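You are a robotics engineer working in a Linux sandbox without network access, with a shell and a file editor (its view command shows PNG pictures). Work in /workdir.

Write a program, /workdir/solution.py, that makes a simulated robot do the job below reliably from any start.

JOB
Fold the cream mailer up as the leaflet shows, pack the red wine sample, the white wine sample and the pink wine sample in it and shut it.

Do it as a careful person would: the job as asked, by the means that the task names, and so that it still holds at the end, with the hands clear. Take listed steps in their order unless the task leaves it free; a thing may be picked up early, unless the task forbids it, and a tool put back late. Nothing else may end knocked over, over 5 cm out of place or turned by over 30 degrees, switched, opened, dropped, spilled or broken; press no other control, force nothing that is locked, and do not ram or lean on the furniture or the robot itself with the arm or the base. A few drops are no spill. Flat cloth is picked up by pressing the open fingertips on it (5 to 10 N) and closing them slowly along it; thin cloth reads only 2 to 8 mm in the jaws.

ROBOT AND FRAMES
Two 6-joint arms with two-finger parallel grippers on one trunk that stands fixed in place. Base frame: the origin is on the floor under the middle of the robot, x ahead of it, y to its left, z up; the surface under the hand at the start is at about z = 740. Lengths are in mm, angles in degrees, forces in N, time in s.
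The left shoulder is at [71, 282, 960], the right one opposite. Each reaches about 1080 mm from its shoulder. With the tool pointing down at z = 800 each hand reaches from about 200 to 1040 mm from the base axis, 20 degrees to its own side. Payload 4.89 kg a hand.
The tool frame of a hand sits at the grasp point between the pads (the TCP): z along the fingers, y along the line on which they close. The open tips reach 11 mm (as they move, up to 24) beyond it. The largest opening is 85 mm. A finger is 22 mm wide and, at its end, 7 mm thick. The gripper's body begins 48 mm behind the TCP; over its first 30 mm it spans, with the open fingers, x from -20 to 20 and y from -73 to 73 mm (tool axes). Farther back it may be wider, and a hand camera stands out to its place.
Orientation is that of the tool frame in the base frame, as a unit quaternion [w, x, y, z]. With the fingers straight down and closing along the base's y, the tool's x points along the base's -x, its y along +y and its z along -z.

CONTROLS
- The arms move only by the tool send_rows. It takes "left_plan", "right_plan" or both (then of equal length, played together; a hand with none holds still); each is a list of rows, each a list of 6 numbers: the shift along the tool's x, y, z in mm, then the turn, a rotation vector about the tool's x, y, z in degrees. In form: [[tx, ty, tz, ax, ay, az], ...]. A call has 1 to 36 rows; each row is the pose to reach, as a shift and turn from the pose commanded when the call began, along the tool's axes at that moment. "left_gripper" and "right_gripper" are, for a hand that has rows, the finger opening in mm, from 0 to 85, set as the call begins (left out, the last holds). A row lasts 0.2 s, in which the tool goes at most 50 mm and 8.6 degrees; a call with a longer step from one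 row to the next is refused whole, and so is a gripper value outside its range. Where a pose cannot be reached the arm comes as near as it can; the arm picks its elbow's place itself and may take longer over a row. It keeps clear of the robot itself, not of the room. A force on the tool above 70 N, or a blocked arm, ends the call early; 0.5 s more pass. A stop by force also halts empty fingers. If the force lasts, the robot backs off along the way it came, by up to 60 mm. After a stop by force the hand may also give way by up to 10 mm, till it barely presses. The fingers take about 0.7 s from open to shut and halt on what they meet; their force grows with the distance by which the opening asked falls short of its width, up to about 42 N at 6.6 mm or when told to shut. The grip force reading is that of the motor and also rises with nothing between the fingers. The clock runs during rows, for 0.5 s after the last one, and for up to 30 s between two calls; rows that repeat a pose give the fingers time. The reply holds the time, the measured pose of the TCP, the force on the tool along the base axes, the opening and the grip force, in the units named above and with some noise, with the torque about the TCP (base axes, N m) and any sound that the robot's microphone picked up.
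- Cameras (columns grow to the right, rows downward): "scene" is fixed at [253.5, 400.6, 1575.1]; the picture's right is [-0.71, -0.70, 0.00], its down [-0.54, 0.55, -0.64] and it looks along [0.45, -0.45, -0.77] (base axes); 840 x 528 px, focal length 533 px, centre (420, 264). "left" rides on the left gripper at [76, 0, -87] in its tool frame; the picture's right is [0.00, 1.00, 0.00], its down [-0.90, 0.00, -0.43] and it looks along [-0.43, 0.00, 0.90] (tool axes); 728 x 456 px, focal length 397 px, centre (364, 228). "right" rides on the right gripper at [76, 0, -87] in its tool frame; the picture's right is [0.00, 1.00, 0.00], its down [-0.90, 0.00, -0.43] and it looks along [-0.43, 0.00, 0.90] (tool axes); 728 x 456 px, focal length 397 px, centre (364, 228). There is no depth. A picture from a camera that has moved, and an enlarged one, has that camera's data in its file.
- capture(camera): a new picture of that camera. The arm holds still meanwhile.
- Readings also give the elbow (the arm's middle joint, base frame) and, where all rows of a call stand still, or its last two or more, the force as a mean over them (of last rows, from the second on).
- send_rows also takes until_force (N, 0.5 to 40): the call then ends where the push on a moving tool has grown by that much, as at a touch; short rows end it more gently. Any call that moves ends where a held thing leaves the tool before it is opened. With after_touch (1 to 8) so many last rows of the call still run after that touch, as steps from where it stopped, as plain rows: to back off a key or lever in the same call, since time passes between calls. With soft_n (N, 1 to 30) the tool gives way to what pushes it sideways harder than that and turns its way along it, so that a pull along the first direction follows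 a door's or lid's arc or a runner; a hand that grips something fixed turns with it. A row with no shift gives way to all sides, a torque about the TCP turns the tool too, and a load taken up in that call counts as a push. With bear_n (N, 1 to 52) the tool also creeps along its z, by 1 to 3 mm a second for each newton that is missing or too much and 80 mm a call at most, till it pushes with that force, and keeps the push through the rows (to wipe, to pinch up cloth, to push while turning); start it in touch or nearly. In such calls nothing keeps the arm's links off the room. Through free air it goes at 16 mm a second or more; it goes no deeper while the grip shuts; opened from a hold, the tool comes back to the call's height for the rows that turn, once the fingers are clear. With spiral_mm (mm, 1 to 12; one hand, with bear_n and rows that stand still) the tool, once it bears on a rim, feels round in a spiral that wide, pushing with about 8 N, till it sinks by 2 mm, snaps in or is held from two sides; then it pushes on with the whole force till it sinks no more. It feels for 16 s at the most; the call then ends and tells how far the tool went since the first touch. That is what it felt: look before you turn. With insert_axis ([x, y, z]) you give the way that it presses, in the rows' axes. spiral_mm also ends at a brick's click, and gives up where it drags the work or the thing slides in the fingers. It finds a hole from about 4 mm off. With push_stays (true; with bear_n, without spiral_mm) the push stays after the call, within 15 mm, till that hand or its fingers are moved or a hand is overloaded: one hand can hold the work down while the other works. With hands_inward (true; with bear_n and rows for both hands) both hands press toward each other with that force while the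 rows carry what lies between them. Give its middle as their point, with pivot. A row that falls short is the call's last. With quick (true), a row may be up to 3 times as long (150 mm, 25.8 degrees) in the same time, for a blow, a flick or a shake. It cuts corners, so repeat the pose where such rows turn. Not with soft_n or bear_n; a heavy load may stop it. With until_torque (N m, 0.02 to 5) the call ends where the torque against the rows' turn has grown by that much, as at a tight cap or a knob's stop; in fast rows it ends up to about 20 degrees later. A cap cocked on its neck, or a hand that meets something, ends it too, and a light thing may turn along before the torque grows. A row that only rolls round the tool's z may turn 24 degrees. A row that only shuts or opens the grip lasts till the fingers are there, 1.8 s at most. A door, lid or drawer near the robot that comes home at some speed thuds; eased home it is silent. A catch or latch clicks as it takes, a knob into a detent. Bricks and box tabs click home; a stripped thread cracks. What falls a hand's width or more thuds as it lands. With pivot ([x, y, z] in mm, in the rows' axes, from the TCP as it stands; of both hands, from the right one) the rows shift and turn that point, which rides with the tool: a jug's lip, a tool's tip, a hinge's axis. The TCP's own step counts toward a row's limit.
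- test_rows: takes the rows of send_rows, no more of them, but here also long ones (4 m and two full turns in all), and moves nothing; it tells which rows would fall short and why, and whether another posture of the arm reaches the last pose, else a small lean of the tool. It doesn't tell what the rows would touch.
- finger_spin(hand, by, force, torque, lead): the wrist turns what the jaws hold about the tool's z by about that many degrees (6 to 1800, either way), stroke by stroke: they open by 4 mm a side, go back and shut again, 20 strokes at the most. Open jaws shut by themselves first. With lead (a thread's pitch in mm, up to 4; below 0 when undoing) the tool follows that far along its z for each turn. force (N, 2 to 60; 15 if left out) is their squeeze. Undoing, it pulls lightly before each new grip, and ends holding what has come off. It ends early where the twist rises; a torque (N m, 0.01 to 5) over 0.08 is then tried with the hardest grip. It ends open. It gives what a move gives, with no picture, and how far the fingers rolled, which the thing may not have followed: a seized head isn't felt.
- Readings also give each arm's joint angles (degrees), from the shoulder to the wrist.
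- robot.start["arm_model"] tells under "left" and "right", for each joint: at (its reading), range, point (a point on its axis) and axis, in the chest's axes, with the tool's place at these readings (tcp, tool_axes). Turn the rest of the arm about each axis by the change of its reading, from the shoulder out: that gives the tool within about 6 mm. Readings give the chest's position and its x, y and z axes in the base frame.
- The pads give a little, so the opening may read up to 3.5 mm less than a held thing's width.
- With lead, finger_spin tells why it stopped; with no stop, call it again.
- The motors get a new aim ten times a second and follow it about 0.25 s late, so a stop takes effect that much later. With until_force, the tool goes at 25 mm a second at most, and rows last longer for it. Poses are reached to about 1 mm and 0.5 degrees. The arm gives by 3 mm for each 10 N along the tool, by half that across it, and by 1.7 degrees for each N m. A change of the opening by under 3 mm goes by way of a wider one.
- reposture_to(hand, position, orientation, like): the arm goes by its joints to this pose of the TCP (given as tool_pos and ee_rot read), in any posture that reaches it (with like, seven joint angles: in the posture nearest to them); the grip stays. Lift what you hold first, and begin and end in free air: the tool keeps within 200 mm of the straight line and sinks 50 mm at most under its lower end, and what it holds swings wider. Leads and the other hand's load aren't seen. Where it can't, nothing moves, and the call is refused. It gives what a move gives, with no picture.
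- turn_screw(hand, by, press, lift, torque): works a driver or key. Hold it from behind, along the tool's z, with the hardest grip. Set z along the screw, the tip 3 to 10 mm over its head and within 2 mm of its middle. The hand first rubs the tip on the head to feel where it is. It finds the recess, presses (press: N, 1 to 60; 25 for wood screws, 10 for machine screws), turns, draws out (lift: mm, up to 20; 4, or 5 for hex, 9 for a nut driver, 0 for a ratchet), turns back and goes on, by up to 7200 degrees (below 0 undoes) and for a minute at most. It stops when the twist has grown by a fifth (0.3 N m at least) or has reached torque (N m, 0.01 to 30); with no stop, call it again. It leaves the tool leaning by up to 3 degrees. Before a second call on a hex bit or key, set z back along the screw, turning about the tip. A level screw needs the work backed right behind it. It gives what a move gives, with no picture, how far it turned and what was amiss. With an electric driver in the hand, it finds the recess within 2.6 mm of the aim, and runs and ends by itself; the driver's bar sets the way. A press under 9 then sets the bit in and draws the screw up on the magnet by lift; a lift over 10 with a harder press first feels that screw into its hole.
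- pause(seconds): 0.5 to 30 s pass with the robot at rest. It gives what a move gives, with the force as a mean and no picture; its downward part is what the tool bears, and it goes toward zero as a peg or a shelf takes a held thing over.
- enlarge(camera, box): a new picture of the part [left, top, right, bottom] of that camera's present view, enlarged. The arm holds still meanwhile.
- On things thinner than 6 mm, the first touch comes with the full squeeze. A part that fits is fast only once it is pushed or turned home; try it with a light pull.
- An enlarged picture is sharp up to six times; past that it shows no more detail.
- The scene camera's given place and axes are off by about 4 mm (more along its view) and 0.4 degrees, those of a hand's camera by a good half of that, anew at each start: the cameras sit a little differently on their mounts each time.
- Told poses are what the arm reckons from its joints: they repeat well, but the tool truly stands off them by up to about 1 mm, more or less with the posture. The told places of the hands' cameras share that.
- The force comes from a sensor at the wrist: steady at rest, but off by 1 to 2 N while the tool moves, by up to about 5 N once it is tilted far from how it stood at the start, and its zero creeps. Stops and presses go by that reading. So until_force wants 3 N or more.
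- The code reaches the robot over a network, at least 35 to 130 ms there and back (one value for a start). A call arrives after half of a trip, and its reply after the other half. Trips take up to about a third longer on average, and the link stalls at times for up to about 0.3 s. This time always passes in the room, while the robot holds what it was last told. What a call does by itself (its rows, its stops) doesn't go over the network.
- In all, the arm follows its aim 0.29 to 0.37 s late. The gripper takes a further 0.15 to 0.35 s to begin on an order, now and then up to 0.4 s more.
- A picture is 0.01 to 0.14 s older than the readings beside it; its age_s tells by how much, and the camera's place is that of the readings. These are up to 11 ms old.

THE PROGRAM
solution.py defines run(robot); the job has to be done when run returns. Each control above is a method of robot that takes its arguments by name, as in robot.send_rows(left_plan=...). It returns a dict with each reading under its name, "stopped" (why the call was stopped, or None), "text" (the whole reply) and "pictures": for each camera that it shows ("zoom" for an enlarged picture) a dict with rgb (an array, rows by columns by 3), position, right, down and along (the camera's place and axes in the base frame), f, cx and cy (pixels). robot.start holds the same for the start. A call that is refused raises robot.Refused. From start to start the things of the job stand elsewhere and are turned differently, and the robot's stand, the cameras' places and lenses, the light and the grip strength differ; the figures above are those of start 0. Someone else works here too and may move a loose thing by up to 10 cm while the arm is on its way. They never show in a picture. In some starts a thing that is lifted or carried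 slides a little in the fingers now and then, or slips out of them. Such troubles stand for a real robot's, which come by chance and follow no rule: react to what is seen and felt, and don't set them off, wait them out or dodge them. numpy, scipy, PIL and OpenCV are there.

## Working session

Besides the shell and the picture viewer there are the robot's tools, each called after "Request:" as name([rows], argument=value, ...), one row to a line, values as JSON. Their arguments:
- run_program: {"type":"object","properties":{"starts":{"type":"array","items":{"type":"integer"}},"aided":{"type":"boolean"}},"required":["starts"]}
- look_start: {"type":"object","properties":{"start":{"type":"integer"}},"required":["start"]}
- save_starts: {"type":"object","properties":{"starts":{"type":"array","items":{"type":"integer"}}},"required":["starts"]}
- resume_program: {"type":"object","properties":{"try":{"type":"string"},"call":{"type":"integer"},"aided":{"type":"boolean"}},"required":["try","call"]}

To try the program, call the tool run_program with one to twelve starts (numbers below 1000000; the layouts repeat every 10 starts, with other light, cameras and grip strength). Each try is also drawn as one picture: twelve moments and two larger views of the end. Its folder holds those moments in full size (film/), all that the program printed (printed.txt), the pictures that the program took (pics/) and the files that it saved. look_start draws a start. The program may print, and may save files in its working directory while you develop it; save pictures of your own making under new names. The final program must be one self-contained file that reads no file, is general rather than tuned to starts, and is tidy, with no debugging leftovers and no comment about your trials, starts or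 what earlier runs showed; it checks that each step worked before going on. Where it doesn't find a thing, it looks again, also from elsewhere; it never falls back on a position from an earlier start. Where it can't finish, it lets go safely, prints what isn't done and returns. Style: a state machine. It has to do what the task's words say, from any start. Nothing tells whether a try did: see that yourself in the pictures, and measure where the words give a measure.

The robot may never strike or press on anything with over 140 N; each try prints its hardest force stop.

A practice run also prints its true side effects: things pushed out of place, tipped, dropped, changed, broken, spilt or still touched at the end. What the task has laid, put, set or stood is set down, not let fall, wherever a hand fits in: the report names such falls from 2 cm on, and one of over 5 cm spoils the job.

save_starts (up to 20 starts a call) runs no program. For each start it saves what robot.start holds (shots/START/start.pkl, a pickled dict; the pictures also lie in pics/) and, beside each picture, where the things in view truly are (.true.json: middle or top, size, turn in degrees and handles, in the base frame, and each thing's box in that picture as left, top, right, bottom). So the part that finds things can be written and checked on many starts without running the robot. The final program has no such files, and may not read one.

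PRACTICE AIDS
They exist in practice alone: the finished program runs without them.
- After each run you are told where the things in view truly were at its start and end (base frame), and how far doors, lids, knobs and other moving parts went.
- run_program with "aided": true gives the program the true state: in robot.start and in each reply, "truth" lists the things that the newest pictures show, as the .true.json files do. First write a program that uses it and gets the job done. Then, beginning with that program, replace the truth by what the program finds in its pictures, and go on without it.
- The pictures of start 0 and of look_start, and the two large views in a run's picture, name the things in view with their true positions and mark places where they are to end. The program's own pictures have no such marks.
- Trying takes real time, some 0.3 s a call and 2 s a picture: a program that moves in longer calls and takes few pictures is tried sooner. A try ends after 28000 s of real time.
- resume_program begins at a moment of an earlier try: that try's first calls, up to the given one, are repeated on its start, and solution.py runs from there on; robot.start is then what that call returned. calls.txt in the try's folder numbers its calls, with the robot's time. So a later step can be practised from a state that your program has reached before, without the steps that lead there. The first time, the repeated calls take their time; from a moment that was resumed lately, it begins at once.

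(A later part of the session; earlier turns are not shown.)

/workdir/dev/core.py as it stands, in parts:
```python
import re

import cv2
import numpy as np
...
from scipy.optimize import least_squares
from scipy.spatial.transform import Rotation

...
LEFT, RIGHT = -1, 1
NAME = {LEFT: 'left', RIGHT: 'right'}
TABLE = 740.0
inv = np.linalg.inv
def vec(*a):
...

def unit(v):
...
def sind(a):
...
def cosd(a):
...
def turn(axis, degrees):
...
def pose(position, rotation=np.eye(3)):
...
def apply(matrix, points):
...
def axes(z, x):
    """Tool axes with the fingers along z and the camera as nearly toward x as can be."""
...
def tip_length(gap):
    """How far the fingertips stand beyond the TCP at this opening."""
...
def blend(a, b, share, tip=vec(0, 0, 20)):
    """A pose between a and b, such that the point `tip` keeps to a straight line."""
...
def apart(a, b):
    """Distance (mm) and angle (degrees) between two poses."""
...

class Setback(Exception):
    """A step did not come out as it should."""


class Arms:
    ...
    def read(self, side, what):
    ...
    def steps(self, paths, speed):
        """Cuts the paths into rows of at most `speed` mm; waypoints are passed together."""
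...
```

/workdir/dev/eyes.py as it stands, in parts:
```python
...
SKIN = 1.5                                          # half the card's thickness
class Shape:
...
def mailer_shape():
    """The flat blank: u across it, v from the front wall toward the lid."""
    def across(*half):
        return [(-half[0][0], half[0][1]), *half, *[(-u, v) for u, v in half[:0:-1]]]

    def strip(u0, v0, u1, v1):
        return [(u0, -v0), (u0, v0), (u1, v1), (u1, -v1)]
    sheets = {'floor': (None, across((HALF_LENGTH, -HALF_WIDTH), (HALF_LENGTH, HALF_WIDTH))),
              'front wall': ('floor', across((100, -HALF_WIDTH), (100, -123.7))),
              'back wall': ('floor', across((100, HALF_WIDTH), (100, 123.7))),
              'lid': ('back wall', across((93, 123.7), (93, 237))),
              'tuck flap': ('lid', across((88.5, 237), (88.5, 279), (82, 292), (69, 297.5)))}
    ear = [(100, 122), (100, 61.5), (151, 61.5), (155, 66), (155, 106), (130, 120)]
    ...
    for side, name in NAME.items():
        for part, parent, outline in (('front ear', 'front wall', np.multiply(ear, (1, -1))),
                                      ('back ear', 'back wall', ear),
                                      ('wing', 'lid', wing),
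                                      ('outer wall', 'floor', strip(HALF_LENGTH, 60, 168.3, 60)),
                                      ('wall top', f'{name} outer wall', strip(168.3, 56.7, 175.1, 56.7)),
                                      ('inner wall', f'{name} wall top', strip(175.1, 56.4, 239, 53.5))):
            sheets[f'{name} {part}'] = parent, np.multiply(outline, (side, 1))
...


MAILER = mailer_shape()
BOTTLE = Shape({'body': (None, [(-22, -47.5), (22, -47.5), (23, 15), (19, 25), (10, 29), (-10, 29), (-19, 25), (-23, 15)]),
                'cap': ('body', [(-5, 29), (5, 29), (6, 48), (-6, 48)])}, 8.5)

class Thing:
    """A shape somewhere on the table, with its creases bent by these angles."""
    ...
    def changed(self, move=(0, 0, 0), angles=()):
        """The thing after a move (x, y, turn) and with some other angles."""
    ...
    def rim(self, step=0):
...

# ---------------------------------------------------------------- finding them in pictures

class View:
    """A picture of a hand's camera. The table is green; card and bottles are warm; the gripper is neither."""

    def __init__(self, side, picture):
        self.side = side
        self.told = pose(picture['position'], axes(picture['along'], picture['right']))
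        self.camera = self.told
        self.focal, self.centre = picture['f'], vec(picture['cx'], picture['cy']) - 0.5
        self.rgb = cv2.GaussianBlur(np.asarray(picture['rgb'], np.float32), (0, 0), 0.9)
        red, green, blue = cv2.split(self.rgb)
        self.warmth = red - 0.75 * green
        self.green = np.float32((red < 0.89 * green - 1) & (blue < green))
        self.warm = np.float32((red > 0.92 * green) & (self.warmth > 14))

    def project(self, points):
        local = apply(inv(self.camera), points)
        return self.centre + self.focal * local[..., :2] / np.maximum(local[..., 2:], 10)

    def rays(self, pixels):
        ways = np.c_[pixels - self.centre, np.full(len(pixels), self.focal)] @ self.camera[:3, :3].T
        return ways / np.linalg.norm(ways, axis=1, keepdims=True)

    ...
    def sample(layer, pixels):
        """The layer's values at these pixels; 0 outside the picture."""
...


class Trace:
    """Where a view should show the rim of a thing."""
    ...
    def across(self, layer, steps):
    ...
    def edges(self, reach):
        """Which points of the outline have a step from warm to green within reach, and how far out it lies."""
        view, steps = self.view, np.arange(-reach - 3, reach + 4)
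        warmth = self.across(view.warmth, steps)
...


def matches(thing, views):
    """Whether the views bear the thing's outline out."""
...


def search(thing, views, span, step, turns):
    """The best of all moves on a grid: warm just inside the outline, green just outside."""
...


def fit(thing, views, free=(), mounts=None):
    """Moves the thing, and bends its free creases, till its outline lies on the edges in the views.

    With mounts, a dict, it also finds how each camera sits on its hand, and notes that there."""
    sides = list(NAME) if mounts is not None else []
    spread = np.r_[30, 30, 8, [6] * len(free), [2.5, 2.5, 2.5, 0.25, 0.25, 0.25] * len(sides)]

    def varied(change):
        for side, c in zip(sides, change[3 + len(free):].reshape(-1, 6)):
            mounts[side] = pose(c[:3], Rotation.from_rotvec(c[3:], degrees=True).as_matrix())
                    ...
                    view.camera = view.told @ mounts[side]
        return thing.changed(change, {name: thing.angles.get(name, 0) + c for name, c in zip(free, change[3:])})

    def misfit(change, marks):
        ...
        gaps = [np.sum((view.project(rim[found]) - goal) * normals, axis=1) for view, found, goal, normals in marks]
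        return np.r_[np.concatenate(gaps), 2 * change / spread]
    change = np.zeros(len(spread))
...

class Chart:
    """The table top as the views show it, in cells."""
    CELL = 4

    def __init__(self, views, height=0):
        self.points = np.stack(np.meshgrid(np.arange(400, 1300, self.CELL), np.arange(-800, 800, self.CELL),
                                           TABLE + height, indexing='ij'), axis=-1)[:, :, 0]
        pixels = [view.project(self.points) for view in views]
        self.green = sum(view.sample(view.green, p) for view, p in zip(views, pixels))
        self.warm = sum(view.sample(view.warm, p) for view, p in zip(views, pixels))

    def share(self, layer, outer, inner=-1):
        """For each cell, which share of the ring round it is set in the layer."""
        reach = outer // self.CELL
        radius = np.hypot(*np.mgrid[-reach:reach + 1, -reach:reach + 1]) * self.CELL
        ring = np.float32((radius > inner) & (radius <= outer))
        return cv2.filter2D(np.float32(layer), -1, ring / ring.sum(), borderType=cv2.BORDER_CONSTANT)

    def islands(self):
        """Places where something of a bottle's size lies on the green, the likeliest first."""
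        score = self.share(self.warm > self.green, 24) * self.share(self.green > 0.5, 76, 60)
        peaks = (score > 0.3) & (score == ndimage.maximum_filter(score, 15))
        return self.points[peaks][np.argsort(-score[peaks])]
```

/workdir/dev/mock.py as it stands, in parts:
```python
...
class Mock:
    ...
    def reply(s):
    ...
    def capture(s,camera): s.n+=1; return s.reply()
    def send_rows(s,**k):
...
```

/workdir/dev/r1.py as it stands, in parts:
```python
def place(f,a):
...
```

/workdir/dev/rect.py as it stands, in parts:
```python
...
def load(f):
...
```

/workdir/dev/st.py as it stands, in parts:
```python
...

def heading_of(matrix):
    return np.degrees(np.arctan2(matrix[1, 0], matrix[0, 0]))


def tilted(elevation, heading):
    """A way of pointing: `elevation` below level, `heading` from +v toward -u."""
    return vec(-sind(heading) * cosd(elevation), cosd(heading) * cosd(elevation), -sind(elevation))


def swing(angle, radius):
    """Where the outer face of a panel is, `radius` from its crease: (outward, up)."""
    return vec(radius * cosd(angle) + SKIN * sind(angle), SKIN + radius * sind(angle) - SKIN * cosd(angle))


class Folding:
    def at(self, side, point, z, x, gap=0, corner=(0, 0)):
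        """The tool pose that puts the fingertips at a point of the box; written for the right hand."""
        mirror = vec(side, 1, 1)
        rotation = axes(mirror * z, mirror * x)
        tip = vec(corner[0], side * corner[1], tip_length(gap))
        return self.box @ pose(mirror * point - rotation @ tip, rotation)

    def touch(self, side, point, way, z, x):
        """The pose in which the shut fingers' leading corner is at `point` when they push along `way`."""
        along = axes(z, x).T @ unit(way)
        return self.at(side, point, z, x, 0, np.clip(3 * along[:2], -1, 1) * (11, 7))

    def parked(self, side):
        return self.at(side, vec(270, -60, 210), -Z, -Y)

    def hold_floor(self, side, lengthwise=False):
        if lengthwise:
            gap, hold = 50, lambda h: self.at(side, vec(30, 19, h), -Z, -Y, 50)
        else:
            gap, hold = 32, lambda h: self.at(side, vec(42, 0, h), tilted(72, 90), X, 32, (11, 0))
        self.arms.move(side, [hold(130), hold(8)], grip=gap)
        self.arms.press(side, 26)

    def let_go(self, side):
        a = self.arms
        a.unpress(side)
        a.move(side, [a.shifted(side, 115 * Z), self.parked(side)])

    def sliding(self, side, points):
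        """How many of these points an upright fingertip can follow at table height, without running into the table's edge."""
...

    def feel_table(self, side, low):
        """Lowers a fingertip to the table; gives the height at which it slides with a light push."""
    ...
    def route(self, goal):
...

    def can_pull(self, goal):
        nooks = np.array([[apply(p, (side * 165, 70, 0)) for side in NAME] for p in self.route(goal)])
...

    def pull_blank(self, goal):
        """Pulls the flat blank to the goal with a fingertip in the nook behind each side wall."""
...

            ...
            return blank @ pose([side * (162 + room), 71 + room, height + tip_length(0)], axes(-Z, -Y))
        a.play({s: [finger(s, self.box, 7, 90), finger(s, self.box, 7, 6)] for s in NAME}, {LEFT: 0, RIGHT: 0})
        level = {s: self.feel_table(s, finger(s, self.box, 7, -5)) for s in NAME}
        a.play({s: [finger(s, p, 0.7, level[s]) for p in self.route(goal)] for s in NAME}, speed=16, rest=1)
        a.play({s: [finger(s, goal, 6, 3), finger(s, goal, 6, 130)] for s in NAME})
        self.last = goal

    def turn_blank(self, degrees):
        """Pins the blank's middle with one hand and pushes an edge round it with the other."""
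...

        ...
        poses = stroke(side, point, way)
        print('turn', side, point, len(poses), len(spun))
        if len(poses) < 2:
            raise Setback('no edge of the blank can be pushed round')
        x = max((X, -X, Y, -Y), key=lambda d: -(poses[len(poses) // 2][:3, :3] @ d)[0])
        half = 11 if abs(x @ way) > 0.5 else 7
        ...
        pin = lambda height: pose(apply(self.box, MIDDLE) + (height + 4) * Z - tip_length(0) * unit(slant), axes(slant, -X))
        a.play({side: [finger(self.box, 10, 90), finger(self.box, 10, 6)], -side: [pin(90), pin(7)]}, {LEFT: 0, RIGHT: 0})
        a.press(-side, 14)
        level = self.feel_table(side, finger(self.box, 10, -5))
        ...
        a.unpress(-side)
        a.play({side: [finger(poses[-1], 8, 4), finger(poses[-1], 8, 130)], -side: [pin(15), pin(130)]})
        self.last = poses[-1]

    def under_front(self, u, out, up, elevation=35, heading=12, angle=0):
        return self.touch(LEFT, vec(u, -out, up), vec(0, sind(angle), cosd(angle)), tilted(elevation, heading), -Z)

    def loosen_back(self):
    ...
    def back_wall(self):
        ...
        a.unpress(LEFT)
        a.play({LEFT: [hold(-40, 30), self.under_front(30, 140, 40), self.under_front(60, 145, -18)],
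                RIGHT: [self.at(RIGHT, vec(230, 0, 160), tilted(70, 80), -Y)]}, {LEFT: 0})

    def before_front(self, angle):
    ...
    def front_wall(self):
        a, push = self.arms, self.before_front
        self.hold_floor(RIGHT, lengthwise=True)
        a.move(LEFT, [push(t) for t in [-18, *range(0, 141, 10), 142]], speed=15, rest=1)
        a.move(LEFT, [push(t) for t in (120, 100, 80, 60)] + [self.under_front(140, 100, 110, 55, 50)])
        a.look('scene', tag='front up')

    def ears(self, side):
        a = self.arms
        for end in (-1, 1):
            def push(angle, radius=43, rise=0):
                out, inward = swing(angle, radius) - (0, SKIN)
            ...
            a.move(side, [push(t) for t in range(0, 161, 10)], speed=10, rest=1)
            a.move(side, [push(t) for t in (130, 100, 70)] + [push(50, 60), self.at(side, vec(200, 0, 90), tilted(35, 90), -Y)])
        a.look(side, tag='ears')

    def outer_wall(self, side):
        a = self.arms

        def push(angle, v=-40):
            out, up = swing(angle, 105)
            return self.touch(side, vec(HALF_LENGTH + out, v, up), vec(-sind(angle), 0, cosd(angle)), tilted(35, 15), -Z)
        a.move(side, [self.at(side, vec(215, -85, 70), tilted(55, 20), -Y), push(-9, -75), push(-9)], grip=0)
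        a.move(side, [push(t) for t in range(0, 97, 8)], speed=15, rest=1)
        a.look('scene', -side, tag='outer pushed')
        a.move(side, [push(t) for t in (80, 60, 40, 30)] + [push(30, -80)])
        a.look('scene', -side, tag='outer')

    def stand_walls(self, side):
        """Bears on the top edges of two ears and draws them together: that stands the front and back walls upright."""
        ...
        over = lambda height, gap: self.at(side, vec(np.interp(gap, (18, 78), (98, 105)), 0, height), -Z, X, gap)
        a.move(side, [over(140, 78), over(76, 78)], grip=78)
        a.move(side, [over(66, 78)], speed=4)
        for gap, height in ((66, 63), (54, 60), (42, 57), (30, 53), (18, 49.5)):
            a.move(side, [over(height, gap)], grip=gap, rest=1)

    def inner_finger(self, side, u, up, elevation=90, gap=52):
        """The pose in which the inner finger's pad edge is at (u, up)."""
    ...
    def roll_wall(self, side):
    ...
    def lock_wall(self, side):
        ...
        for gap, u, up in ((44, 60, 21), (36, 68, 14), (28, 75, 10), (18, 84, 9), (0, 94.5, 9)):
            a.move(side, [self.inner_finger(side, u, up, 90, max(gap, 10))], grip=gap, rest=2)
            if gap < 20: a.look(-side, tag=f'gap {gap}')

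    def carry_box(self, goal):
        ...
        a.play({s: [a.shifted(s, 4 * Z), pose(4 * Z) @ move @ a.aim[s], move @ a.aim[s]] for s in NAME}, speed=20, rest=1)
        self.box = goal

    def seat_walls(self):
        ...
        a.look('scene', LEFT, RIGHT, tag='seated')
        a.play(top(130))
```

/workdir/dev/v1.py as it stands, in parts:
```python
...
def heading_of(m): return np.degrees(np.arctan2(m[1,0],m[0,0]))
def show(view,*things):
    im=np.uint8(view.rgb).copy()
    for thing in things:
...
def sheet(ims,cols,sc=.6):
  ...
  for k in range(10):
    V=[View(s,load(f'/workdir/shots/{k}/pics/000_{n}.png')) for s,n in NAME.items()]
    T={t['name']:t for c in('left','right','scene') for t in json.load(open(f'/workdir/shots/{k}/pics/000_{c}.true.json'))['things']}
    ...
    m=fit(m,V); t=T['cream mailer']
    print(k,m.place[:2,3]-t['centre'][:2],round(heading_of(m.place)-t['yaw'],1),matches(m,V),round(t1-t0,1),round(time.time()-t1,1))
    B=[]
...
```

```bash
cd /workdir/dev; python3 - <<'E'
s=open('eyes.py').read()
s=s.replace("""        self.warm = np.float32((red > 0.92 * green) & (self.warmth > 14))
""","""        self.warm = np.float32((red > 0.92 * green) & (self.warmth > 12))
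        reddish = (red > 1.18 * green + 4) & (blue > 0.65 * green)
        yellow = (blue < 0.64 * green - 4) & (red < 1.35 * green)
        self.wine = self.warm * (reddish | yellow)
""")
a=s.index('def matches'); b=s.index('def search')
s=s[:a]+'''def support(thing, views):
    """How well the views bear the thing's outline out; under 20 it isn't there."""
    total = 0
    for view in views:
        trace = Trace(view, thing)
        found, offsets = trace.edges(6)
        close = found & (abs(offsets) < 2.5)
        wrong = trace.outline & ~close & (found | (trace.across(view.green, [-5])[:, 0] > 0.5))
        total += close.sum() - wrong.sum()
    return total


'''+s[b:]
s=s[:s.index('class Chart')]+'''class Chart:
    """A level plane as the views show it, in cells."""
    CELL = 4

    def __init__(self, views, height=0):
        self.views = views
        self.points = np.stack(np.meshgrid(np.arange(400, 1300, self.CELL), np.arange(-800, 800, self.CELL),
                                           TABLE + height, indexing='ij'), axis=-1)[:, :, 0]

    def layer(self, name):
        return np.max([view.sample(getattr(view, name), view.project(self.points)) for view in self.views], axis=0)

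    def share(self, name, outer, inner=-1):
        """For each cell, which share of the ring round it is of this colour."""
        reach = outer // self.CELL
        radius = np.hypot(*np.mgrid[-reach:reach + 1, -reach:reach + 1]) * self.CELL
        ring = np.float32((radius > inner) & (radius <= outer))
        return cv2.filter2D(self.layer(name), -1, ring / ring.sum(), borderType=cv2.BORDER_CONSTANT)


def table_edge(views, y):
    """The x at which the green begins, near this y."""
    x, y = np.meshgrid(np.arange(450.0, 800.0), np.arange(y - 450, y + 450, 6), indexing='ij')
    points = np.stack([x, y, np.full(x.shape, TABLE)], axis=-1)
    rise = sum(np.diff(view.sample(view.green, view.project(points)), axis=0).sum(1) for view in views)
    return x[ndimage.gaussian_filter1d(rise, 1.5).argmax(), 0] + 0.5


def wine_of(bottle, views):
    """Tells a bottle by the colour of its shoulder beside that of its label."""
    def colour(view, along):
        points = apply(bottle.place, [(u, along + v, 17) for u in range(-10, 11, 4) for v in (-2, 0, 2)])
        return np.median([view.sample(layer, view.project(points)) for layer in (*cv2.split(view.rgb), view.wine)], axis=1)
    view = max(views, key=lambda view: support(bottle, [view]))
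    (red, green, blue, wine), label = colour(view, 21), colour(view, -8)
    if wine > 0.5:
        return 'white' if blue < 0.66 * green else 'red' if red < 0.62 * label[0] else 'pink'


def find_bottles(views, edge):
    """The bottles that lie on the table in these views, by their wine."""
    chart, bottles = Chart(views, 12), {}
    score = chart.share('wine', 40) * chart.share('green', 80, 60) * (chart.points[..., 0] > edge + 15)
    for _ in range(6):
        if score.max() < 0.06:
            break
        middle = chart.points.reshape(-1, 3)[score.argmax()]
        score[np.linalg.norm(chart.points - middle, axis=-1) < 55] = 0
        bottle = search(Thing(BOTTLE, pose((*middle[:2], TABLE))), views, 28, 4, range(0, 360, 12))
        ways = [fit(Thing(BOTTLE, bottle.place @ way), views) for way in (np.eye(4), pose((0, -18, 0), turn(Z, 180)))]
        bottle = max(ways, key=lambda way: support(way, views))
        if support(bottle, views) >= 20 and wine_of(bottle, views):
            bottles.setdefault(wine_of(bottle, views), bottle)
    return bottles
'''
open('eyes.py','w').write(s)
s=open('v1.py').read()
a=s.index("    print(k,m.place"); b=s.index("    ims+=")
s=s[:a]+'''    e=table_edge(V,0); B=find_bottles(V,e)
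    print(k,m.place[:2,3]-t['centre'][:2],support(m,V),e,[table_edge([v],0) for v in V],*[f"| {n} {b.place[:2,3]-T[n+' wine sample']['centre'][:2]} {(heading_of(b.place)-T[n+' wine sample']['yaw']+180)%360-180:.0f} s{support(b,V)}" for n,b in B.items()],round(time.time()-t1,1)); B=B.values()
'''+s[b:]
open('v1.py','w').write(s)
E
time python3 v1.py 2>&1 | tail -12 | sed 's/np.float64//g'
```

```text
0 [0.3 0.1] 208 607.5 [(607.5), (606.5)] | white [1.9 0.6] 3 s34 | red [ 2.6 -0.5] -0 s36 1.5
1 [-0.7 -2. ] 108 603.5 [(603.5), (608.5)] | pink [ 1.4 -4. ] -1 s33 | white [-2.8  2.2] 1 s40 | red [5.1 1.7] -0 s25 1.3
2 [1.5 0.2] 168 608.5 [(605.5), (608.5)] | pink [ 2.8 -0.1] 2 s30 1.3
3 [0.6 1.7] 177 605.5 [(606.5), (604.5)] | pink [-3.2  0.8] -4 s36 0.9
4 [0.4 1.6] 275 605.5 [(604.5), (606.5)] | pink [0.5 0.6] 1 s31 | white [1.7 0.3] 0 s33 1.3
5 [-0.1 -1.5] 68 652.5 [(652.5), (655.5)] | pink [ 1.5 -1.6] -0 s40 | white [ 4.3 -2.6] 2 s21 1.1
6 [ 3.  -3.9] 236 607.5 [(608.5), (607.5)] | pink [ 1.  -1.2] 1 s26 | white [ 4.2 -5. ] -1 s38 0.9
7 [2.8 0.8] 287 607.5 [(608.5), (607.5)] | red [5.3 1.1] 1 s23 | pink [ 3.7 -2.2] -1 s32 | white [5.2 1.5] 1 s33 1.2
8 [ 2.  -1.7] 206 607.5 [(609.5), (606.5)] | pink [ 1.8 -0.9] -1 s24 | white [ 2.8 -2.3] -1 s41 1.5
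9 [-0.   0.4] 247 604.5 [(604.5), (605.5)] | pink [-1.7 -0.7] -1 s34 | white [-3.5 -4. ] -0 s23 1.0
real	0m30.897s
user	0m30.758s
sys	0m0.224s
```

```bash
cd /workdir/dev; cat > v2.py <<'E'
from v1 import *
ims=[]
for k,n in((2,'red'),(3,'red'),(4,'red'),(5,'red'),(6,'red'),(8,'red'),(9,'red'),(2,'white')):
    v=View(-1,load(f'/workdir/shots/{k}/pics/000_left.png'))
    t={t['name']:t for t in json.load(open(f'/workdir/shots/{k}/pics/000_left.true.json'))['things']}[n+' wine sample']
    b=fit(Thing(BOTTLE,pose((*t['centre'][:2],TABLE),turn(Z,t['yaw']))),[v]); c=v.project(b.place[:3,3]+9*Z).astype(int)
    print(k,support(b,[v]),wine_of(b,[v]),b.place[:2,3]-t['centre'][:2])
    cut=lambda im:cv2.resize(cv2.copyMakeBorder(im,60,60,60,60,0)[c[1]:c[1]+120,c[0]:c[0]+120],None,fx=2,fy=2,interpolation=0)
    ims+=[cut(show(v,b)),cut(np.uint8(np.dstack([v.warm,v.green,v.wine])*255))]
sheet(ims,6,1)
E
python3 v2.py
```

```text
2 10 red [ 4.2 -1. ]
3 11 red [ 0.4 -2. ]
4 13 red [-0.8  1.3]
5 12 red [ 2.8 -3.7]
6 2 red [10.9 -0.8]
8 6 red [ 8.9 -3.1]
9 21 red [-5.4 -0.2]
2 22 None [-2.1  0.9]
```

View /workdir/pics/m.png

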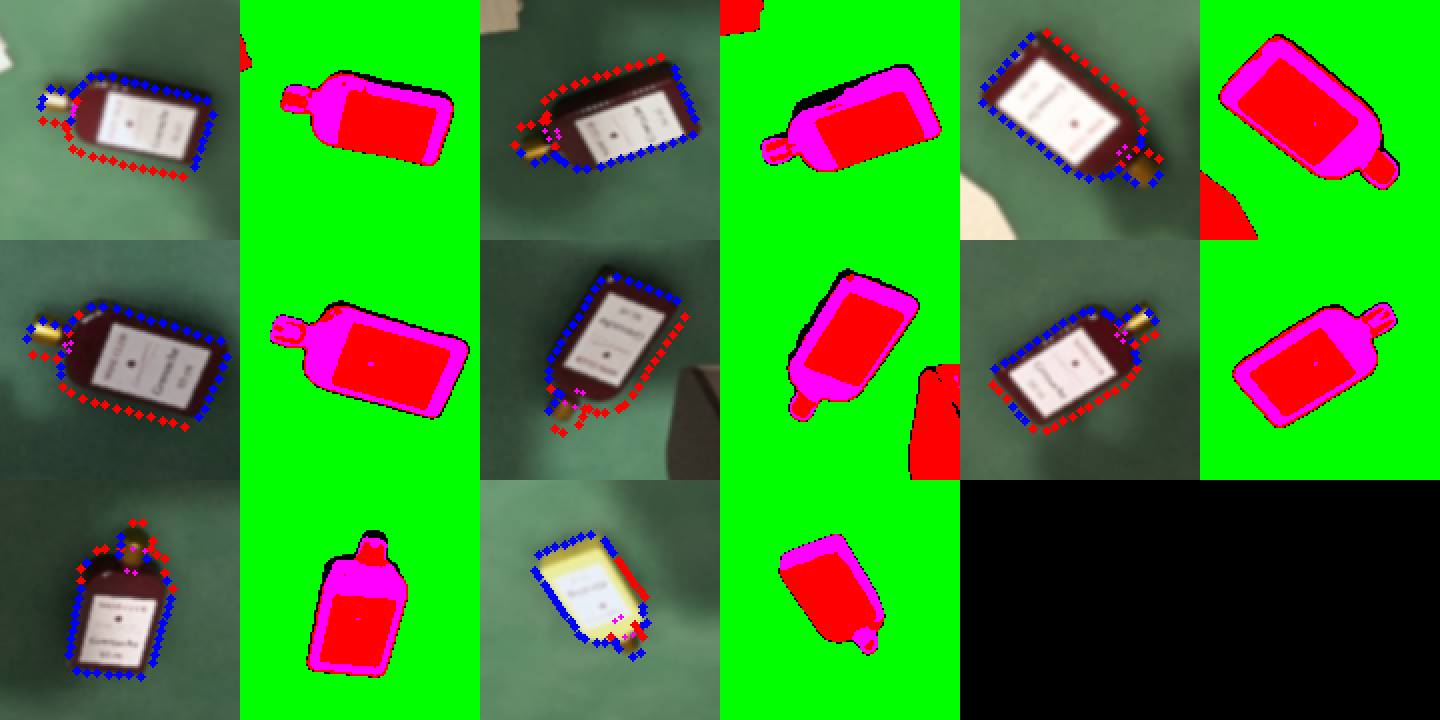

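```bash
cd /workdir/dev; python3 - <<'E'
s=open('eyes.py').read()
a=s.index('class View'); b=s.index('    def project')
s=s[:a]+'''class View:
    """A picture of a hand's camera. The table is green; card and bottles are warm; the hand's own fingers are left out."""

    def __init__(self, side, picture, tool, gap):
        self.side = side
        self.camera = self.told = pose(picture['position'], axes(picture['along'], picture['right']))
        self.focal, self.centre = picture['f'], vec(picture['cx'], picture['cy']) - 0.5
        self.rgb = cv2.GaussianBlur(np.asarray(picture['rgb'], np.float32), (0, 0), 0.9)
        self.clear = np.ones(self.rgb.shape[:2], np.float32)
        for way in (-1, 1):
            for link in (((0, -2), (0, 14), (45, -2), (45, 20)), ((38, -2), (45, 34), (85, -gap / 2), (85, 30))):
                corners = [(x, way * (gap / 2 + y), tip_length(gap) + 3 - back) for x in (-15, 15) for back, y in link]
                cv2.fillConvexPoly(self.clear, cv2.convexHull(np.int32(self.project(apply(tool, corners)))), 0)
        red, green, blue = cv2.split(self.rgb)
        self.green = self.clear * np.clip(0.5 + (0.89 * green - red) / (0.12 * green + 4), 0, 1) * (blue < green)
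        self.warm = self.clear * (red > 0.92 * green) * (red - 0.75 * green > 11)
        reddish = (red > 1.18 * green + 4) & (blue > 0.65 * green)
        yellow = (blue < 0.7 * green - 4) & (red < 1.35 * green)
        self.wine = self.warm * (reddish | yellow)

'''+s[b:]
a=s.index('        view, steps = self.view, np.arange(-reach - 3'); b=s.index('def support')
s=s[:a]+'''        steps = np.arange(-reach - 4, reach + 5)
        green, warm = self.across(self.view.green, steps), self.across(self.view.warm, steps)
        rise = np.maximum(green[:, 3:-1] - green[:, 1:-3], 0)
        merit = rise[:, 2:-2] * warm[:, :-8] * green[:, 7:-1] / (1 + (steps[4:-4] / reach) ** 2)
        weights = np.take_along_axis(rise, merit.argmax(1)[:, None] + np.arange(5), axis=1)
        offsets = steps[4:-4][merit.argmax(1)] + weights @ np.arange(-2, 3) / (weights.sum(1) + 1e-6)
        return self.outline & (merit.max(1) > 0.15), offsets


'''+s[b:]
s=s.replace("""        return np.r_[np.concatenate(gaps), 2 * change / spread]""","""        blur = [np.clip(np.median(gap), -1, 1) if len(gap) > 20 else 0 for gap in gaps]
        return np.r_[np.concatenate([gap - b for gap, b in zip(gaps, blur)]), 2 * change / spread]""")
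# per-camera swell as parameters instead of medians
s=s.replace("""        blur = [np.clip(np.median(gap), -1, 1) if len(gap) > 20 else 0 for gap in gaps]
        return np.r_[np.concatenate([gap - b for gap, b in zip(gaps, blur)]), 2 * change / spread]""","""        return np.r_[np.concatenate(gaps) + change[3], 2 * change / spread]""")
s=s.replace("np.r_[30, 30, 8, [6] * len(free)","np.r_[30, 30, 8, 1, [6] * len(free)").replace("change[3 + len(free):]","change[4 + len(free):]").replace("zip(free, change[3:])","zip(free, change[4:])")
s=s.replace('''    With mounts, a dict, it also finds how each camera sits on its hand, and notes that there."""''','''    Its unknowns: x, y, turn, the pixels by which blur swells the outline, the creases and, with mounts (a dict
    in which they are noted), how each camera sits on its hand."""''')
s=s.replace("[(-22, -47.5), (22, -47.5), (23, 15), (19, 25), (10, 29), (-10, 29), (-19, 25), (-23, 15)]","[(-21.5, -47), (21.5, -47), (22, 15), (18, 24), (9, 28), (-9, 28), (-18, 24), (-22, 15)]").replace("[(-5, 29), (5, 29), (6, 48), (-6, 48)]","[(-3, 28), (3, 28), (6, 46), (-6, 46)]")
a=s.index('def wine_of'); b=s.index('def find_bottles')
s=s[:a]+'''def wine_of(bottle, views):
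    """Tells a bottle by the colour of its shoulder beside the white of its label."""
    def colour(view, along):
        points = apply(bottle.place, [(u, along + v, 17) for u in range(-12, 13, 3) for v in (-2, 0, 2)])
        return np.median([view.sample(layer, view.project(points)) for layer in cv2.split(view.rgb)], axis=1) + 1
    view = max(views, key=lambda view: support(bottle, [view]))
    red, green, blue = colour(view, 21) / colour(view, -8)
    if blue < 0.82 * green:
        return 'white'
    if red > 1.14 * green:
        return 'red' if red < 0.62 else 'pink'


'''+s[b:]
open('eyes.py','w').write(s)
s=open('v1.py').read()
s=s.replace("def show(","""def vload(s,f,gap=85):
    p=load(f); cam=pose(p['position'],axes(p['along'],p['right']))
    return View(s,p,cam@inv(pose((76,0,-87),axes((-.43,0,.9),Y))),gap)
def show(""").replace("View(s,load(f'/workdir/shots/{k}/pics/000_{n}.png'))","vload(s,f'/workdir/shots/{k}/pics/000_{n}.png')").replace("im=np.uint8(view.rgb).copy()","im=np.uint8(view.rgb*view.clear[...,None]+(1-view.clear[...,None])*(view.rgb*.6+(0,60,90)))")
open('v1.py','w').write(s)
E
time python3 v1.py 2>&1 | tail -12 | sed 's/np.float64//g'
```

```text
0 [-0.6  1.5] 272 607.5 [(607.5), (606.5)] | white [ 1.5 -0.4] 1 s42 | red [ 2.1 -0.6] -0 s38 2.0
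1 [-1.  -2.4] 40 603.5 [(603.5), (608.5)] | pink [ 1.3 -4. ] -0 s35 | white [-3.  2.] 1 s37 | red [0.7 1.7] -0 s35 1.1
2 [0.2 1.1] 142 608.5 [(605.5), (608.5)] | pink [ 3.1 -0.7] 1 s35 | white [-1.7  0.3] 0 s40 | red [-1.2  1.4] -1 s38 2.0
3 [0.1 2. ] 169 605.5 [(606.5), (604.5)] | pink [-3.8  2.1] -1 s38 | red [3.7 0.4] -0 s33 1.7
4 [0.7 1.2] 227 605.5 [(604.5), (606.5)] | white [1.9 0.5] -0 s41 | pink [0.8 0.9] 1 s30 | red [-0.1 -0.4] 0 s33 1.1
5 [-0.3 -2.1] 67 652.5 [(652.5), (655.5)] | pink [ 2.3 -1.4] 0 s39 | red [-0.5 -2.2] -2 s41 | white [ 2.9 -3.6] 2 s22 1.1
6 [ 2.3 -2.9] 231 607.5 [(608.5), (607.5)] | pink [1.  0.5] -0 s33 | white [ 4.8 -4.6] -1 s40 | red [ 6.  -3.6] -1 s42 1.0
7 [2.3 1.4] 227 607.5 [(608.5), (606.5)] | red [6.2 0.7] 1 s51 | white [6.8 2. ] -0 s36 | pink [ 4.3 -1.2] -0 s24 1.2
8 [ 1.5 -1.7] 210 607.5 [(608.5), (606.5)] | red [ 5.  -2.9] 0 s43 | pink [ 1.6 -1.6] -0 s27 1.0
9 [-1.5 -0.1] 274 604.5 [(604.5), (605.5)] | red [-3.4 -1.5] 1 s33 | pink [-1.   0.5] -0 s26 1.1
real	0m33.492s
user	0m33.232s
sys	0m0.299s
```

```bash
cd /workdir/dev; cat > v2.py <<'E'
from v1 import *
ims=[]
for k,n in((8,'white'),(9,'white'),(3,'white')):
  for s in NAME:
    v=vload(s,f'/workdir/shots/{k}/pics/000_{NAME[s]}.png')
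    T={t['name']:t for c in('left','right','scene') for t in json.load(open(f'/workdir/shots/{k}/pics/000_{c}.true.json'))['things']}; t=T[n+' wine sample']
    b=fit(Thing(BOTTLE,pose((*t['centre'][:2],TABLE),turn(Z,t['yaw']))),[v]); t=T['cream mailer']
    m=fit(Thing(MAILER,pose((*t['centre'][:2],TABLE),turn(Z,t['yaw']))),[v])
    print(k,support(b,[v]),wine_of(b,[v]))
    ims+=[show(v,b,m)]
    if s<0: ims+=[np.uint8(np.dstack([v.warm,v.green,v.wine])*255)]
sheet(ims,3,.7)
E
python3 v2.py
```

```text
8 -37 white
8 0 None
9 19 white
9 0 None
3 0 None
3 2 white
```

View /workdir/pics/m.png

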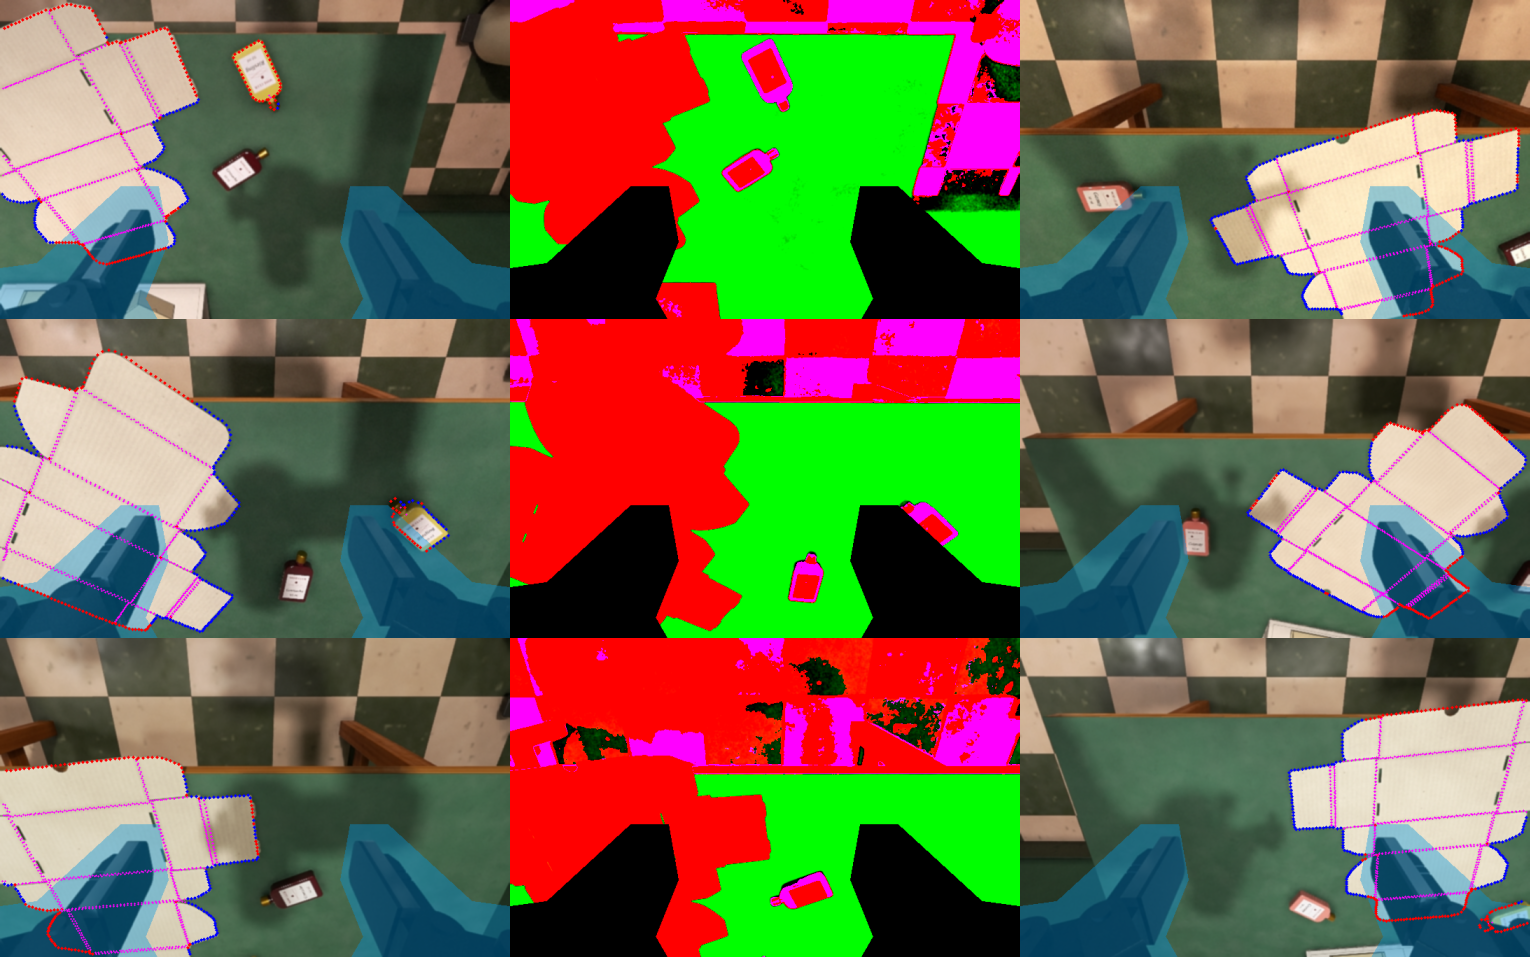

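```bash
cd /workdir/dev; mkdir -p old; cp core.py st.py pk.py dbg.py r?.py old/; python3 - <<'E'
s=open('eyes.py').read()
s=s.replace("close = found & (abs(offsets) < 2.5)","close = found & (abs(offsets - 0.7) < 1.3 + 1.6 * view.focal / trace.depth)").replace("trace.edges(6)","trace.edges(8)").replace("view.green, [-5])","view.green, [-6])")
s=s.replace("[(-21.5, -47), (21.5, -47), (22, 15), (18, 24), (9, 28), (-9, 28), (-18, 24), (-22, 15)]","[(-22, -47.5), (22, -47.5), (22.5, 15), (18.5, 24), (9, 28.5), (-9, 28.5), (-18.5, 24), (-22.5, 15)]").replace("[(-3, 28), (3, 28), (6, 46), (-6, 46)]","[(-3, 28.5), (3, 28.5), (6, 46), (-6, 46)]")
s=s.replace("tip_length(gap) + 3 - back) for x in (-15, 15)","tip_length(gap) + 1 - back) for x in (-13, 13)")
open('eyes.py','w').write(s)

s=open('core.py').read()
a=s.index('class Setback')
s=s[:a]+'''def heading_of(matrix):
    return np.degrees(np.arctan2(matrix[1, 0], matrix[0, 0]))


class Setback(Exception):
    """A step did not come out as it should."""


def require(condition, trouble):
    if not condition:
        raise Setback(trouble)


# ---------------------------------------------------------------- the arms

class Arms:
    """Plays lists of tool poses (base frame) on one or both arms."""

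    def __init__(self, robot):
        self.robot = robot
        self.reply = robot.start
        self.carrying = None
        self.pressing = set()
        self.aim = {side: self.measured(side) for side in NAME}

    def read(self, side, what):
        return np.asarray(self.reply[f'{NAME[side]}_{what}'], float)

    def gap(self, side):
        return min(float(self.read(side, 'finger_gap')), 85)

    def measured(self, side):
        w, x, y, z = self.read(side, 'ee_rot')
        return pose(self.read(side, 'tool_pos'), Rotation.from_quat([x, y, z, w]).as_matrix())

    def steps(self, paths, speed):
        """Cuts the paths into rows of at most `speed` mm; waypoints are passed together."""
        now = {side: self.aim[side] for side in paths}
        rows = {side: [] for side in paths}
        for i in range(max(map(len, paths.values()))):
            goal = {side: path[min(i, len(path) - 1)] for side, path in paths.items()}
            gaps = np.array([apart(now[side], goal[side]) for side in paths])
            count = max(1, int(np.ceil((gaps / (speed, 8.0)).max() - 1e-6)))
            for side in paths:
                rows[side] += [blend(now[side], goal[side], (k + 1) / count) for k in range(count)]
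            now = goal
        return rows

    def plan(self, side, poses):
        moves = [inv(self.aim[side]) @ p for p in poses]
        return {NAME[side] + '_plan': [np.r_[m[:3, 3], Rotation.from_matrix(m[:3, :3]).as_rotvec(degrees=True)].tolist()
                                       for m in moves]}

    def reaches(self, side, path):
        return 'every row is in reach' in self.robot.test_rows(**self.plan(side, path))['text']

    def send(self, **call):
        self.reply = self.robot.send_rows(**call)

    def play(self, paths, grips=None, speed=42, rest=0, **options):
        """Runs the paths, and stands still for `rest` rows. Tells whether a touch that was asked for ended them."""
        rows = {side: r + r[-1:] * rest for side, r in self.steps(paths, speed).items()}
        while any(rows.values()):
            call = {NAME[side] + '_gripper': float(gap) for side, gap in (grips or {}).items()}
            for side in rows:
                call.update(self.plan(side, rows[side][:36]))
            self.send(**call, **options)
            grips, stop, text = None, self.reply['stopped'] or '', self.reply['text']
            for side in rows:
                exact = not stop and 'out of reach' not in text and 'bear_n' not in options
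                self.aim[side] = rows[side][:36][-1] if exact else self.measured(side)
            if 'left the tool' in stop and not self.carrying:
                # Fingers that spring back from a press read as a lost hold: go on from there.
                row = int(re.search(r'in row (\\d+)', text).group(1))
                rows = self.steps({side: r[min(row, len(r) - 1):] for side, r in rows.items()}, speed)
            elif 'as was asked' in stop:
                return True
            else:
                require(not stop, f'a move was stopped: {stop}')
                require('out of reach' not in text, 'a pose was out of reach')
                rows = {side: r[36:] for side, r in rows.items()}
        return False

    def move(self, side, path, grip=None, **options):
        return self.play({side: path}, None if grip is None else {side: grip}, **options)

    def shifted(self, side, shift):
        return pose(shift) @ self.aim[side]

    def press(self, side, force):
        """Bears straight down with this force, and keeps it up till the hand is moved again."""
        down = (self.aim[side][:3, :3].T @ -Z).tolist()
        self.pressing.add(side)
        self.move(side, [self.aim[side]] * 8, bear_n=force, insert_axis=down, push_stays=True)

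    def unpress(self, side, lift=20):
        """Lifts a pressing hand clear. Its commanded pose lay deeper than the measured one, so that is read anew."""
        self.pressing.discard(side)
        self.move(side, [self.shifted(side, lift * Z)], speed=10)
        self.aim[side] = self.measured(side)
'''
open('core.py','w').write(s)
E
cat > bench.py <<'E'


# ---------------------------------------------------------------- the work place

def tilted(elevation, heading):
    """A way of pointing: `elevation` below level, `heading` from +v toward -u."""
    return vec(-sind(heading) * cosd(elevation), cosd(heading) * cosd(elevation), -sind(elevation))


class Bench:
    """The arms, and what is known of the table. Places on the mailer are (u, v, height) from the middle of its floor."""

    def __init__(self, robot):
        self.arms = Arms(robot)
        self.mounts = {side: np.eye(4) for side in NAME}
        self.mailer = self.edge = self.room = None
        self.bottles = {}
        self.views = []

    @property
    def box(self):
        return self.mailer.place

    def at(self, side, point, z, x, gap=0, corner=(0, 0)):
        """The tool pose that puts the fingertips at a point of the box; written for the right hand."""
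        mirror = vec(side, 1, 1)
        rotation = axes(mirror * z, mirror * x)
        tip = vec(corner[0], side * corner[1], tip_length(gap))
        return self.box @ pose(mirror * point - rotation @ tip, rotation)

    def touch(self, side, point, way, z, x):
        """The pose in which the shut fingers' leading corner is at `point` when they push along `way`."""
        along = axes(z, x).T @ unit(way)
        return self.at(side, point, z, x, 0, np.clip(3 * along[:2], -1, 1) * (11, 7))

    def watching(self, side, shift=0):
        """Clear of the box, with the camera on it."""
        return self.at(side, vec(190 + shift, -30 - shift, 310 + shift), tilted(72, 66), tilted(0, 246))

    def view(self, side):
        a = self.arms
        picture = a.robot.capture(camera=NAME[side])['pictures'][NAME[side]]
        view = View(side, picture, a.measured(side), a.gap(side))
        view.camera = view.told @ self.mounts[side]
        return view

    def overview(self, shift=0):
        """Pictures of the whole table, with the hands turned this way and that."""
        views = []
        for x, y, height, roll in ((630, 330, 350, 0), (750, 270, 290, 70), (660, 230, 280, -45)):
            self.arms.play({side: [pose((x + shift, -side * (y + shift), TABLE + height + shift), axes(-Z, turn(Z, side * roll) @ -X))]
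                            for side in NAME}, {side: 0 for side in NAME}, rest=1)
            views += [self.view(side) for side in NAME]
        return views

    def locate(self, views, expected):
        """The mailer as the views show it: its creases may be as expected, as they were, or between."""
        before = self.mailer.angles
        guesses = [self.mailer.changed(angles={name: share * angle + (1 - share) * before.get(name, 0)
                                               for name, angle in expected.items()}) for share in (1, 0.5, 0)[:1 + 2 * bool(expected)]]
        guesses.append(search(guesses[0], views, 120, 12, range(-30, 31, 5)))
        free = [name for name in guesses[0].angles if 'ear' not in name and 'top' not in name]
        return max((fit(guess, views, free) for guess in guesses), key=lambda found: support(found, views))

    def observe(self, expected=None, sides=(LEFT, RIGHT)):
        """Takes these hands up to look at the mailer; failing that, from farther off."""
        for shift in (0, 50):
            self.arms.play({side: [self.watching(side, shift)] for side in sides}, {side: 0 for side in sides}, rest=1)
            self.views = [self.view(side) for side in sides]
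            found = self.locate(self.views, expected or {})
            if support(found, self.views) >= 20:
                self.mailer = found
                return
        raise Setback('the mailer is not to be seen')

    def confirm(self, *sides):
        """A last look from where the hands are, just before they touch the mailer."""
        require(support(self.mailer, [self.view(side) for side in sides]) > -10, 'the mailer has been moved')

    def angle(self, name, side=None):
        return self.mailer.angles.get(f'{NAME[side]} {name}' if side else name, 0)

    def withdraw(self):
        """Sets down what is carried, lets go of the card and takes both hands up."""
        a = self.arms
        if a.carrying and a.gap(a.carrying) > 30:
            side, a.carrying = a.carrying, None
            a.move(side, [a.shifted(side, (TABLE + 12 - a.aim[side][2, 3]) * Z)], until_force=6)
            a.move(side, [a.aim[side]], grip=56, rest=3)
        a.carrying = None
        for side in list(a.pressing):
            a.unpress(side)
        for side in NAME:
            if a.aim[side][2, 3] < TABLE + 290:
                if 1.5 < a.gap(side) < 30:
                    a.move(side, [a.aim[side]], grip=34, rest=3)
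                back = a.aim[side] @ pose((0, 0, -80))
                a.move(side, [back, pose(max(0, TABLE + 300 - back[2, 3]) * Z) @ back], speed=25)
E
python3 - <<'E'
s=open('st.py').read()
s=s[s.index('    def hold_floor'):]
head='''

# ---------------------------------------------------------------- bringing the blank to the table's edge

OVERHANG = 28.0                                     # from the table's edge to the middle of the floor
MIDDLE = vec(0, 50, 0)                              # of the flat blank
TRAILING_EDGES = ((88.5, 258, -1, 0), (205, -55, 0, 1), (-205, 55, 0, -1), (-155, -86, 1, 0), (149, 192, -1, 0), (115, -121, 0, 1))


class Placing(Bench):
'''
a=s.index('    def sliding'); b=s.index('    def under_front')
placing=s[a:b]; hold=s[:a]; rest=s[b:]
placing=placing.replace("        print('turn', side, point, len(poses), len(spun))\n","").replace("        self.last = goal\n","").replace("        self.last = poses[-1]\n","")
placing=placing.replace("""        if len(poses) < 2:
            raise Setback('no edge of the blank can be pushed round')
""","""        require(len(poses) > 1, 'no edge of the blank can be pushed round')
""")
placing=placing.replace("""        a.play({s: [finger(s, self.box, 7, 90), finger(s, self.box, 7, 6)] for s in NAME}, {LEFT: 0, RIGHT: 0})
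""","""        a.play({s: [finger(s, self.box, 7, 60)] for s in NAME}, {LEFT: 0, RIGHT: 0}, rest=1)
        self.confirm(LEFT, RIGHT)
        a.play({s: [finger(s, self.box, 7, 6)] for s in NAME}, speed=25)
""")
placing=placing.replace("""        a.play({side: [finger(self.box, 10, 90), finger(self.box, 10, 6)], -side: [pin(90), pin(7)]}, {LEFT: 0, RIGHT: 0})
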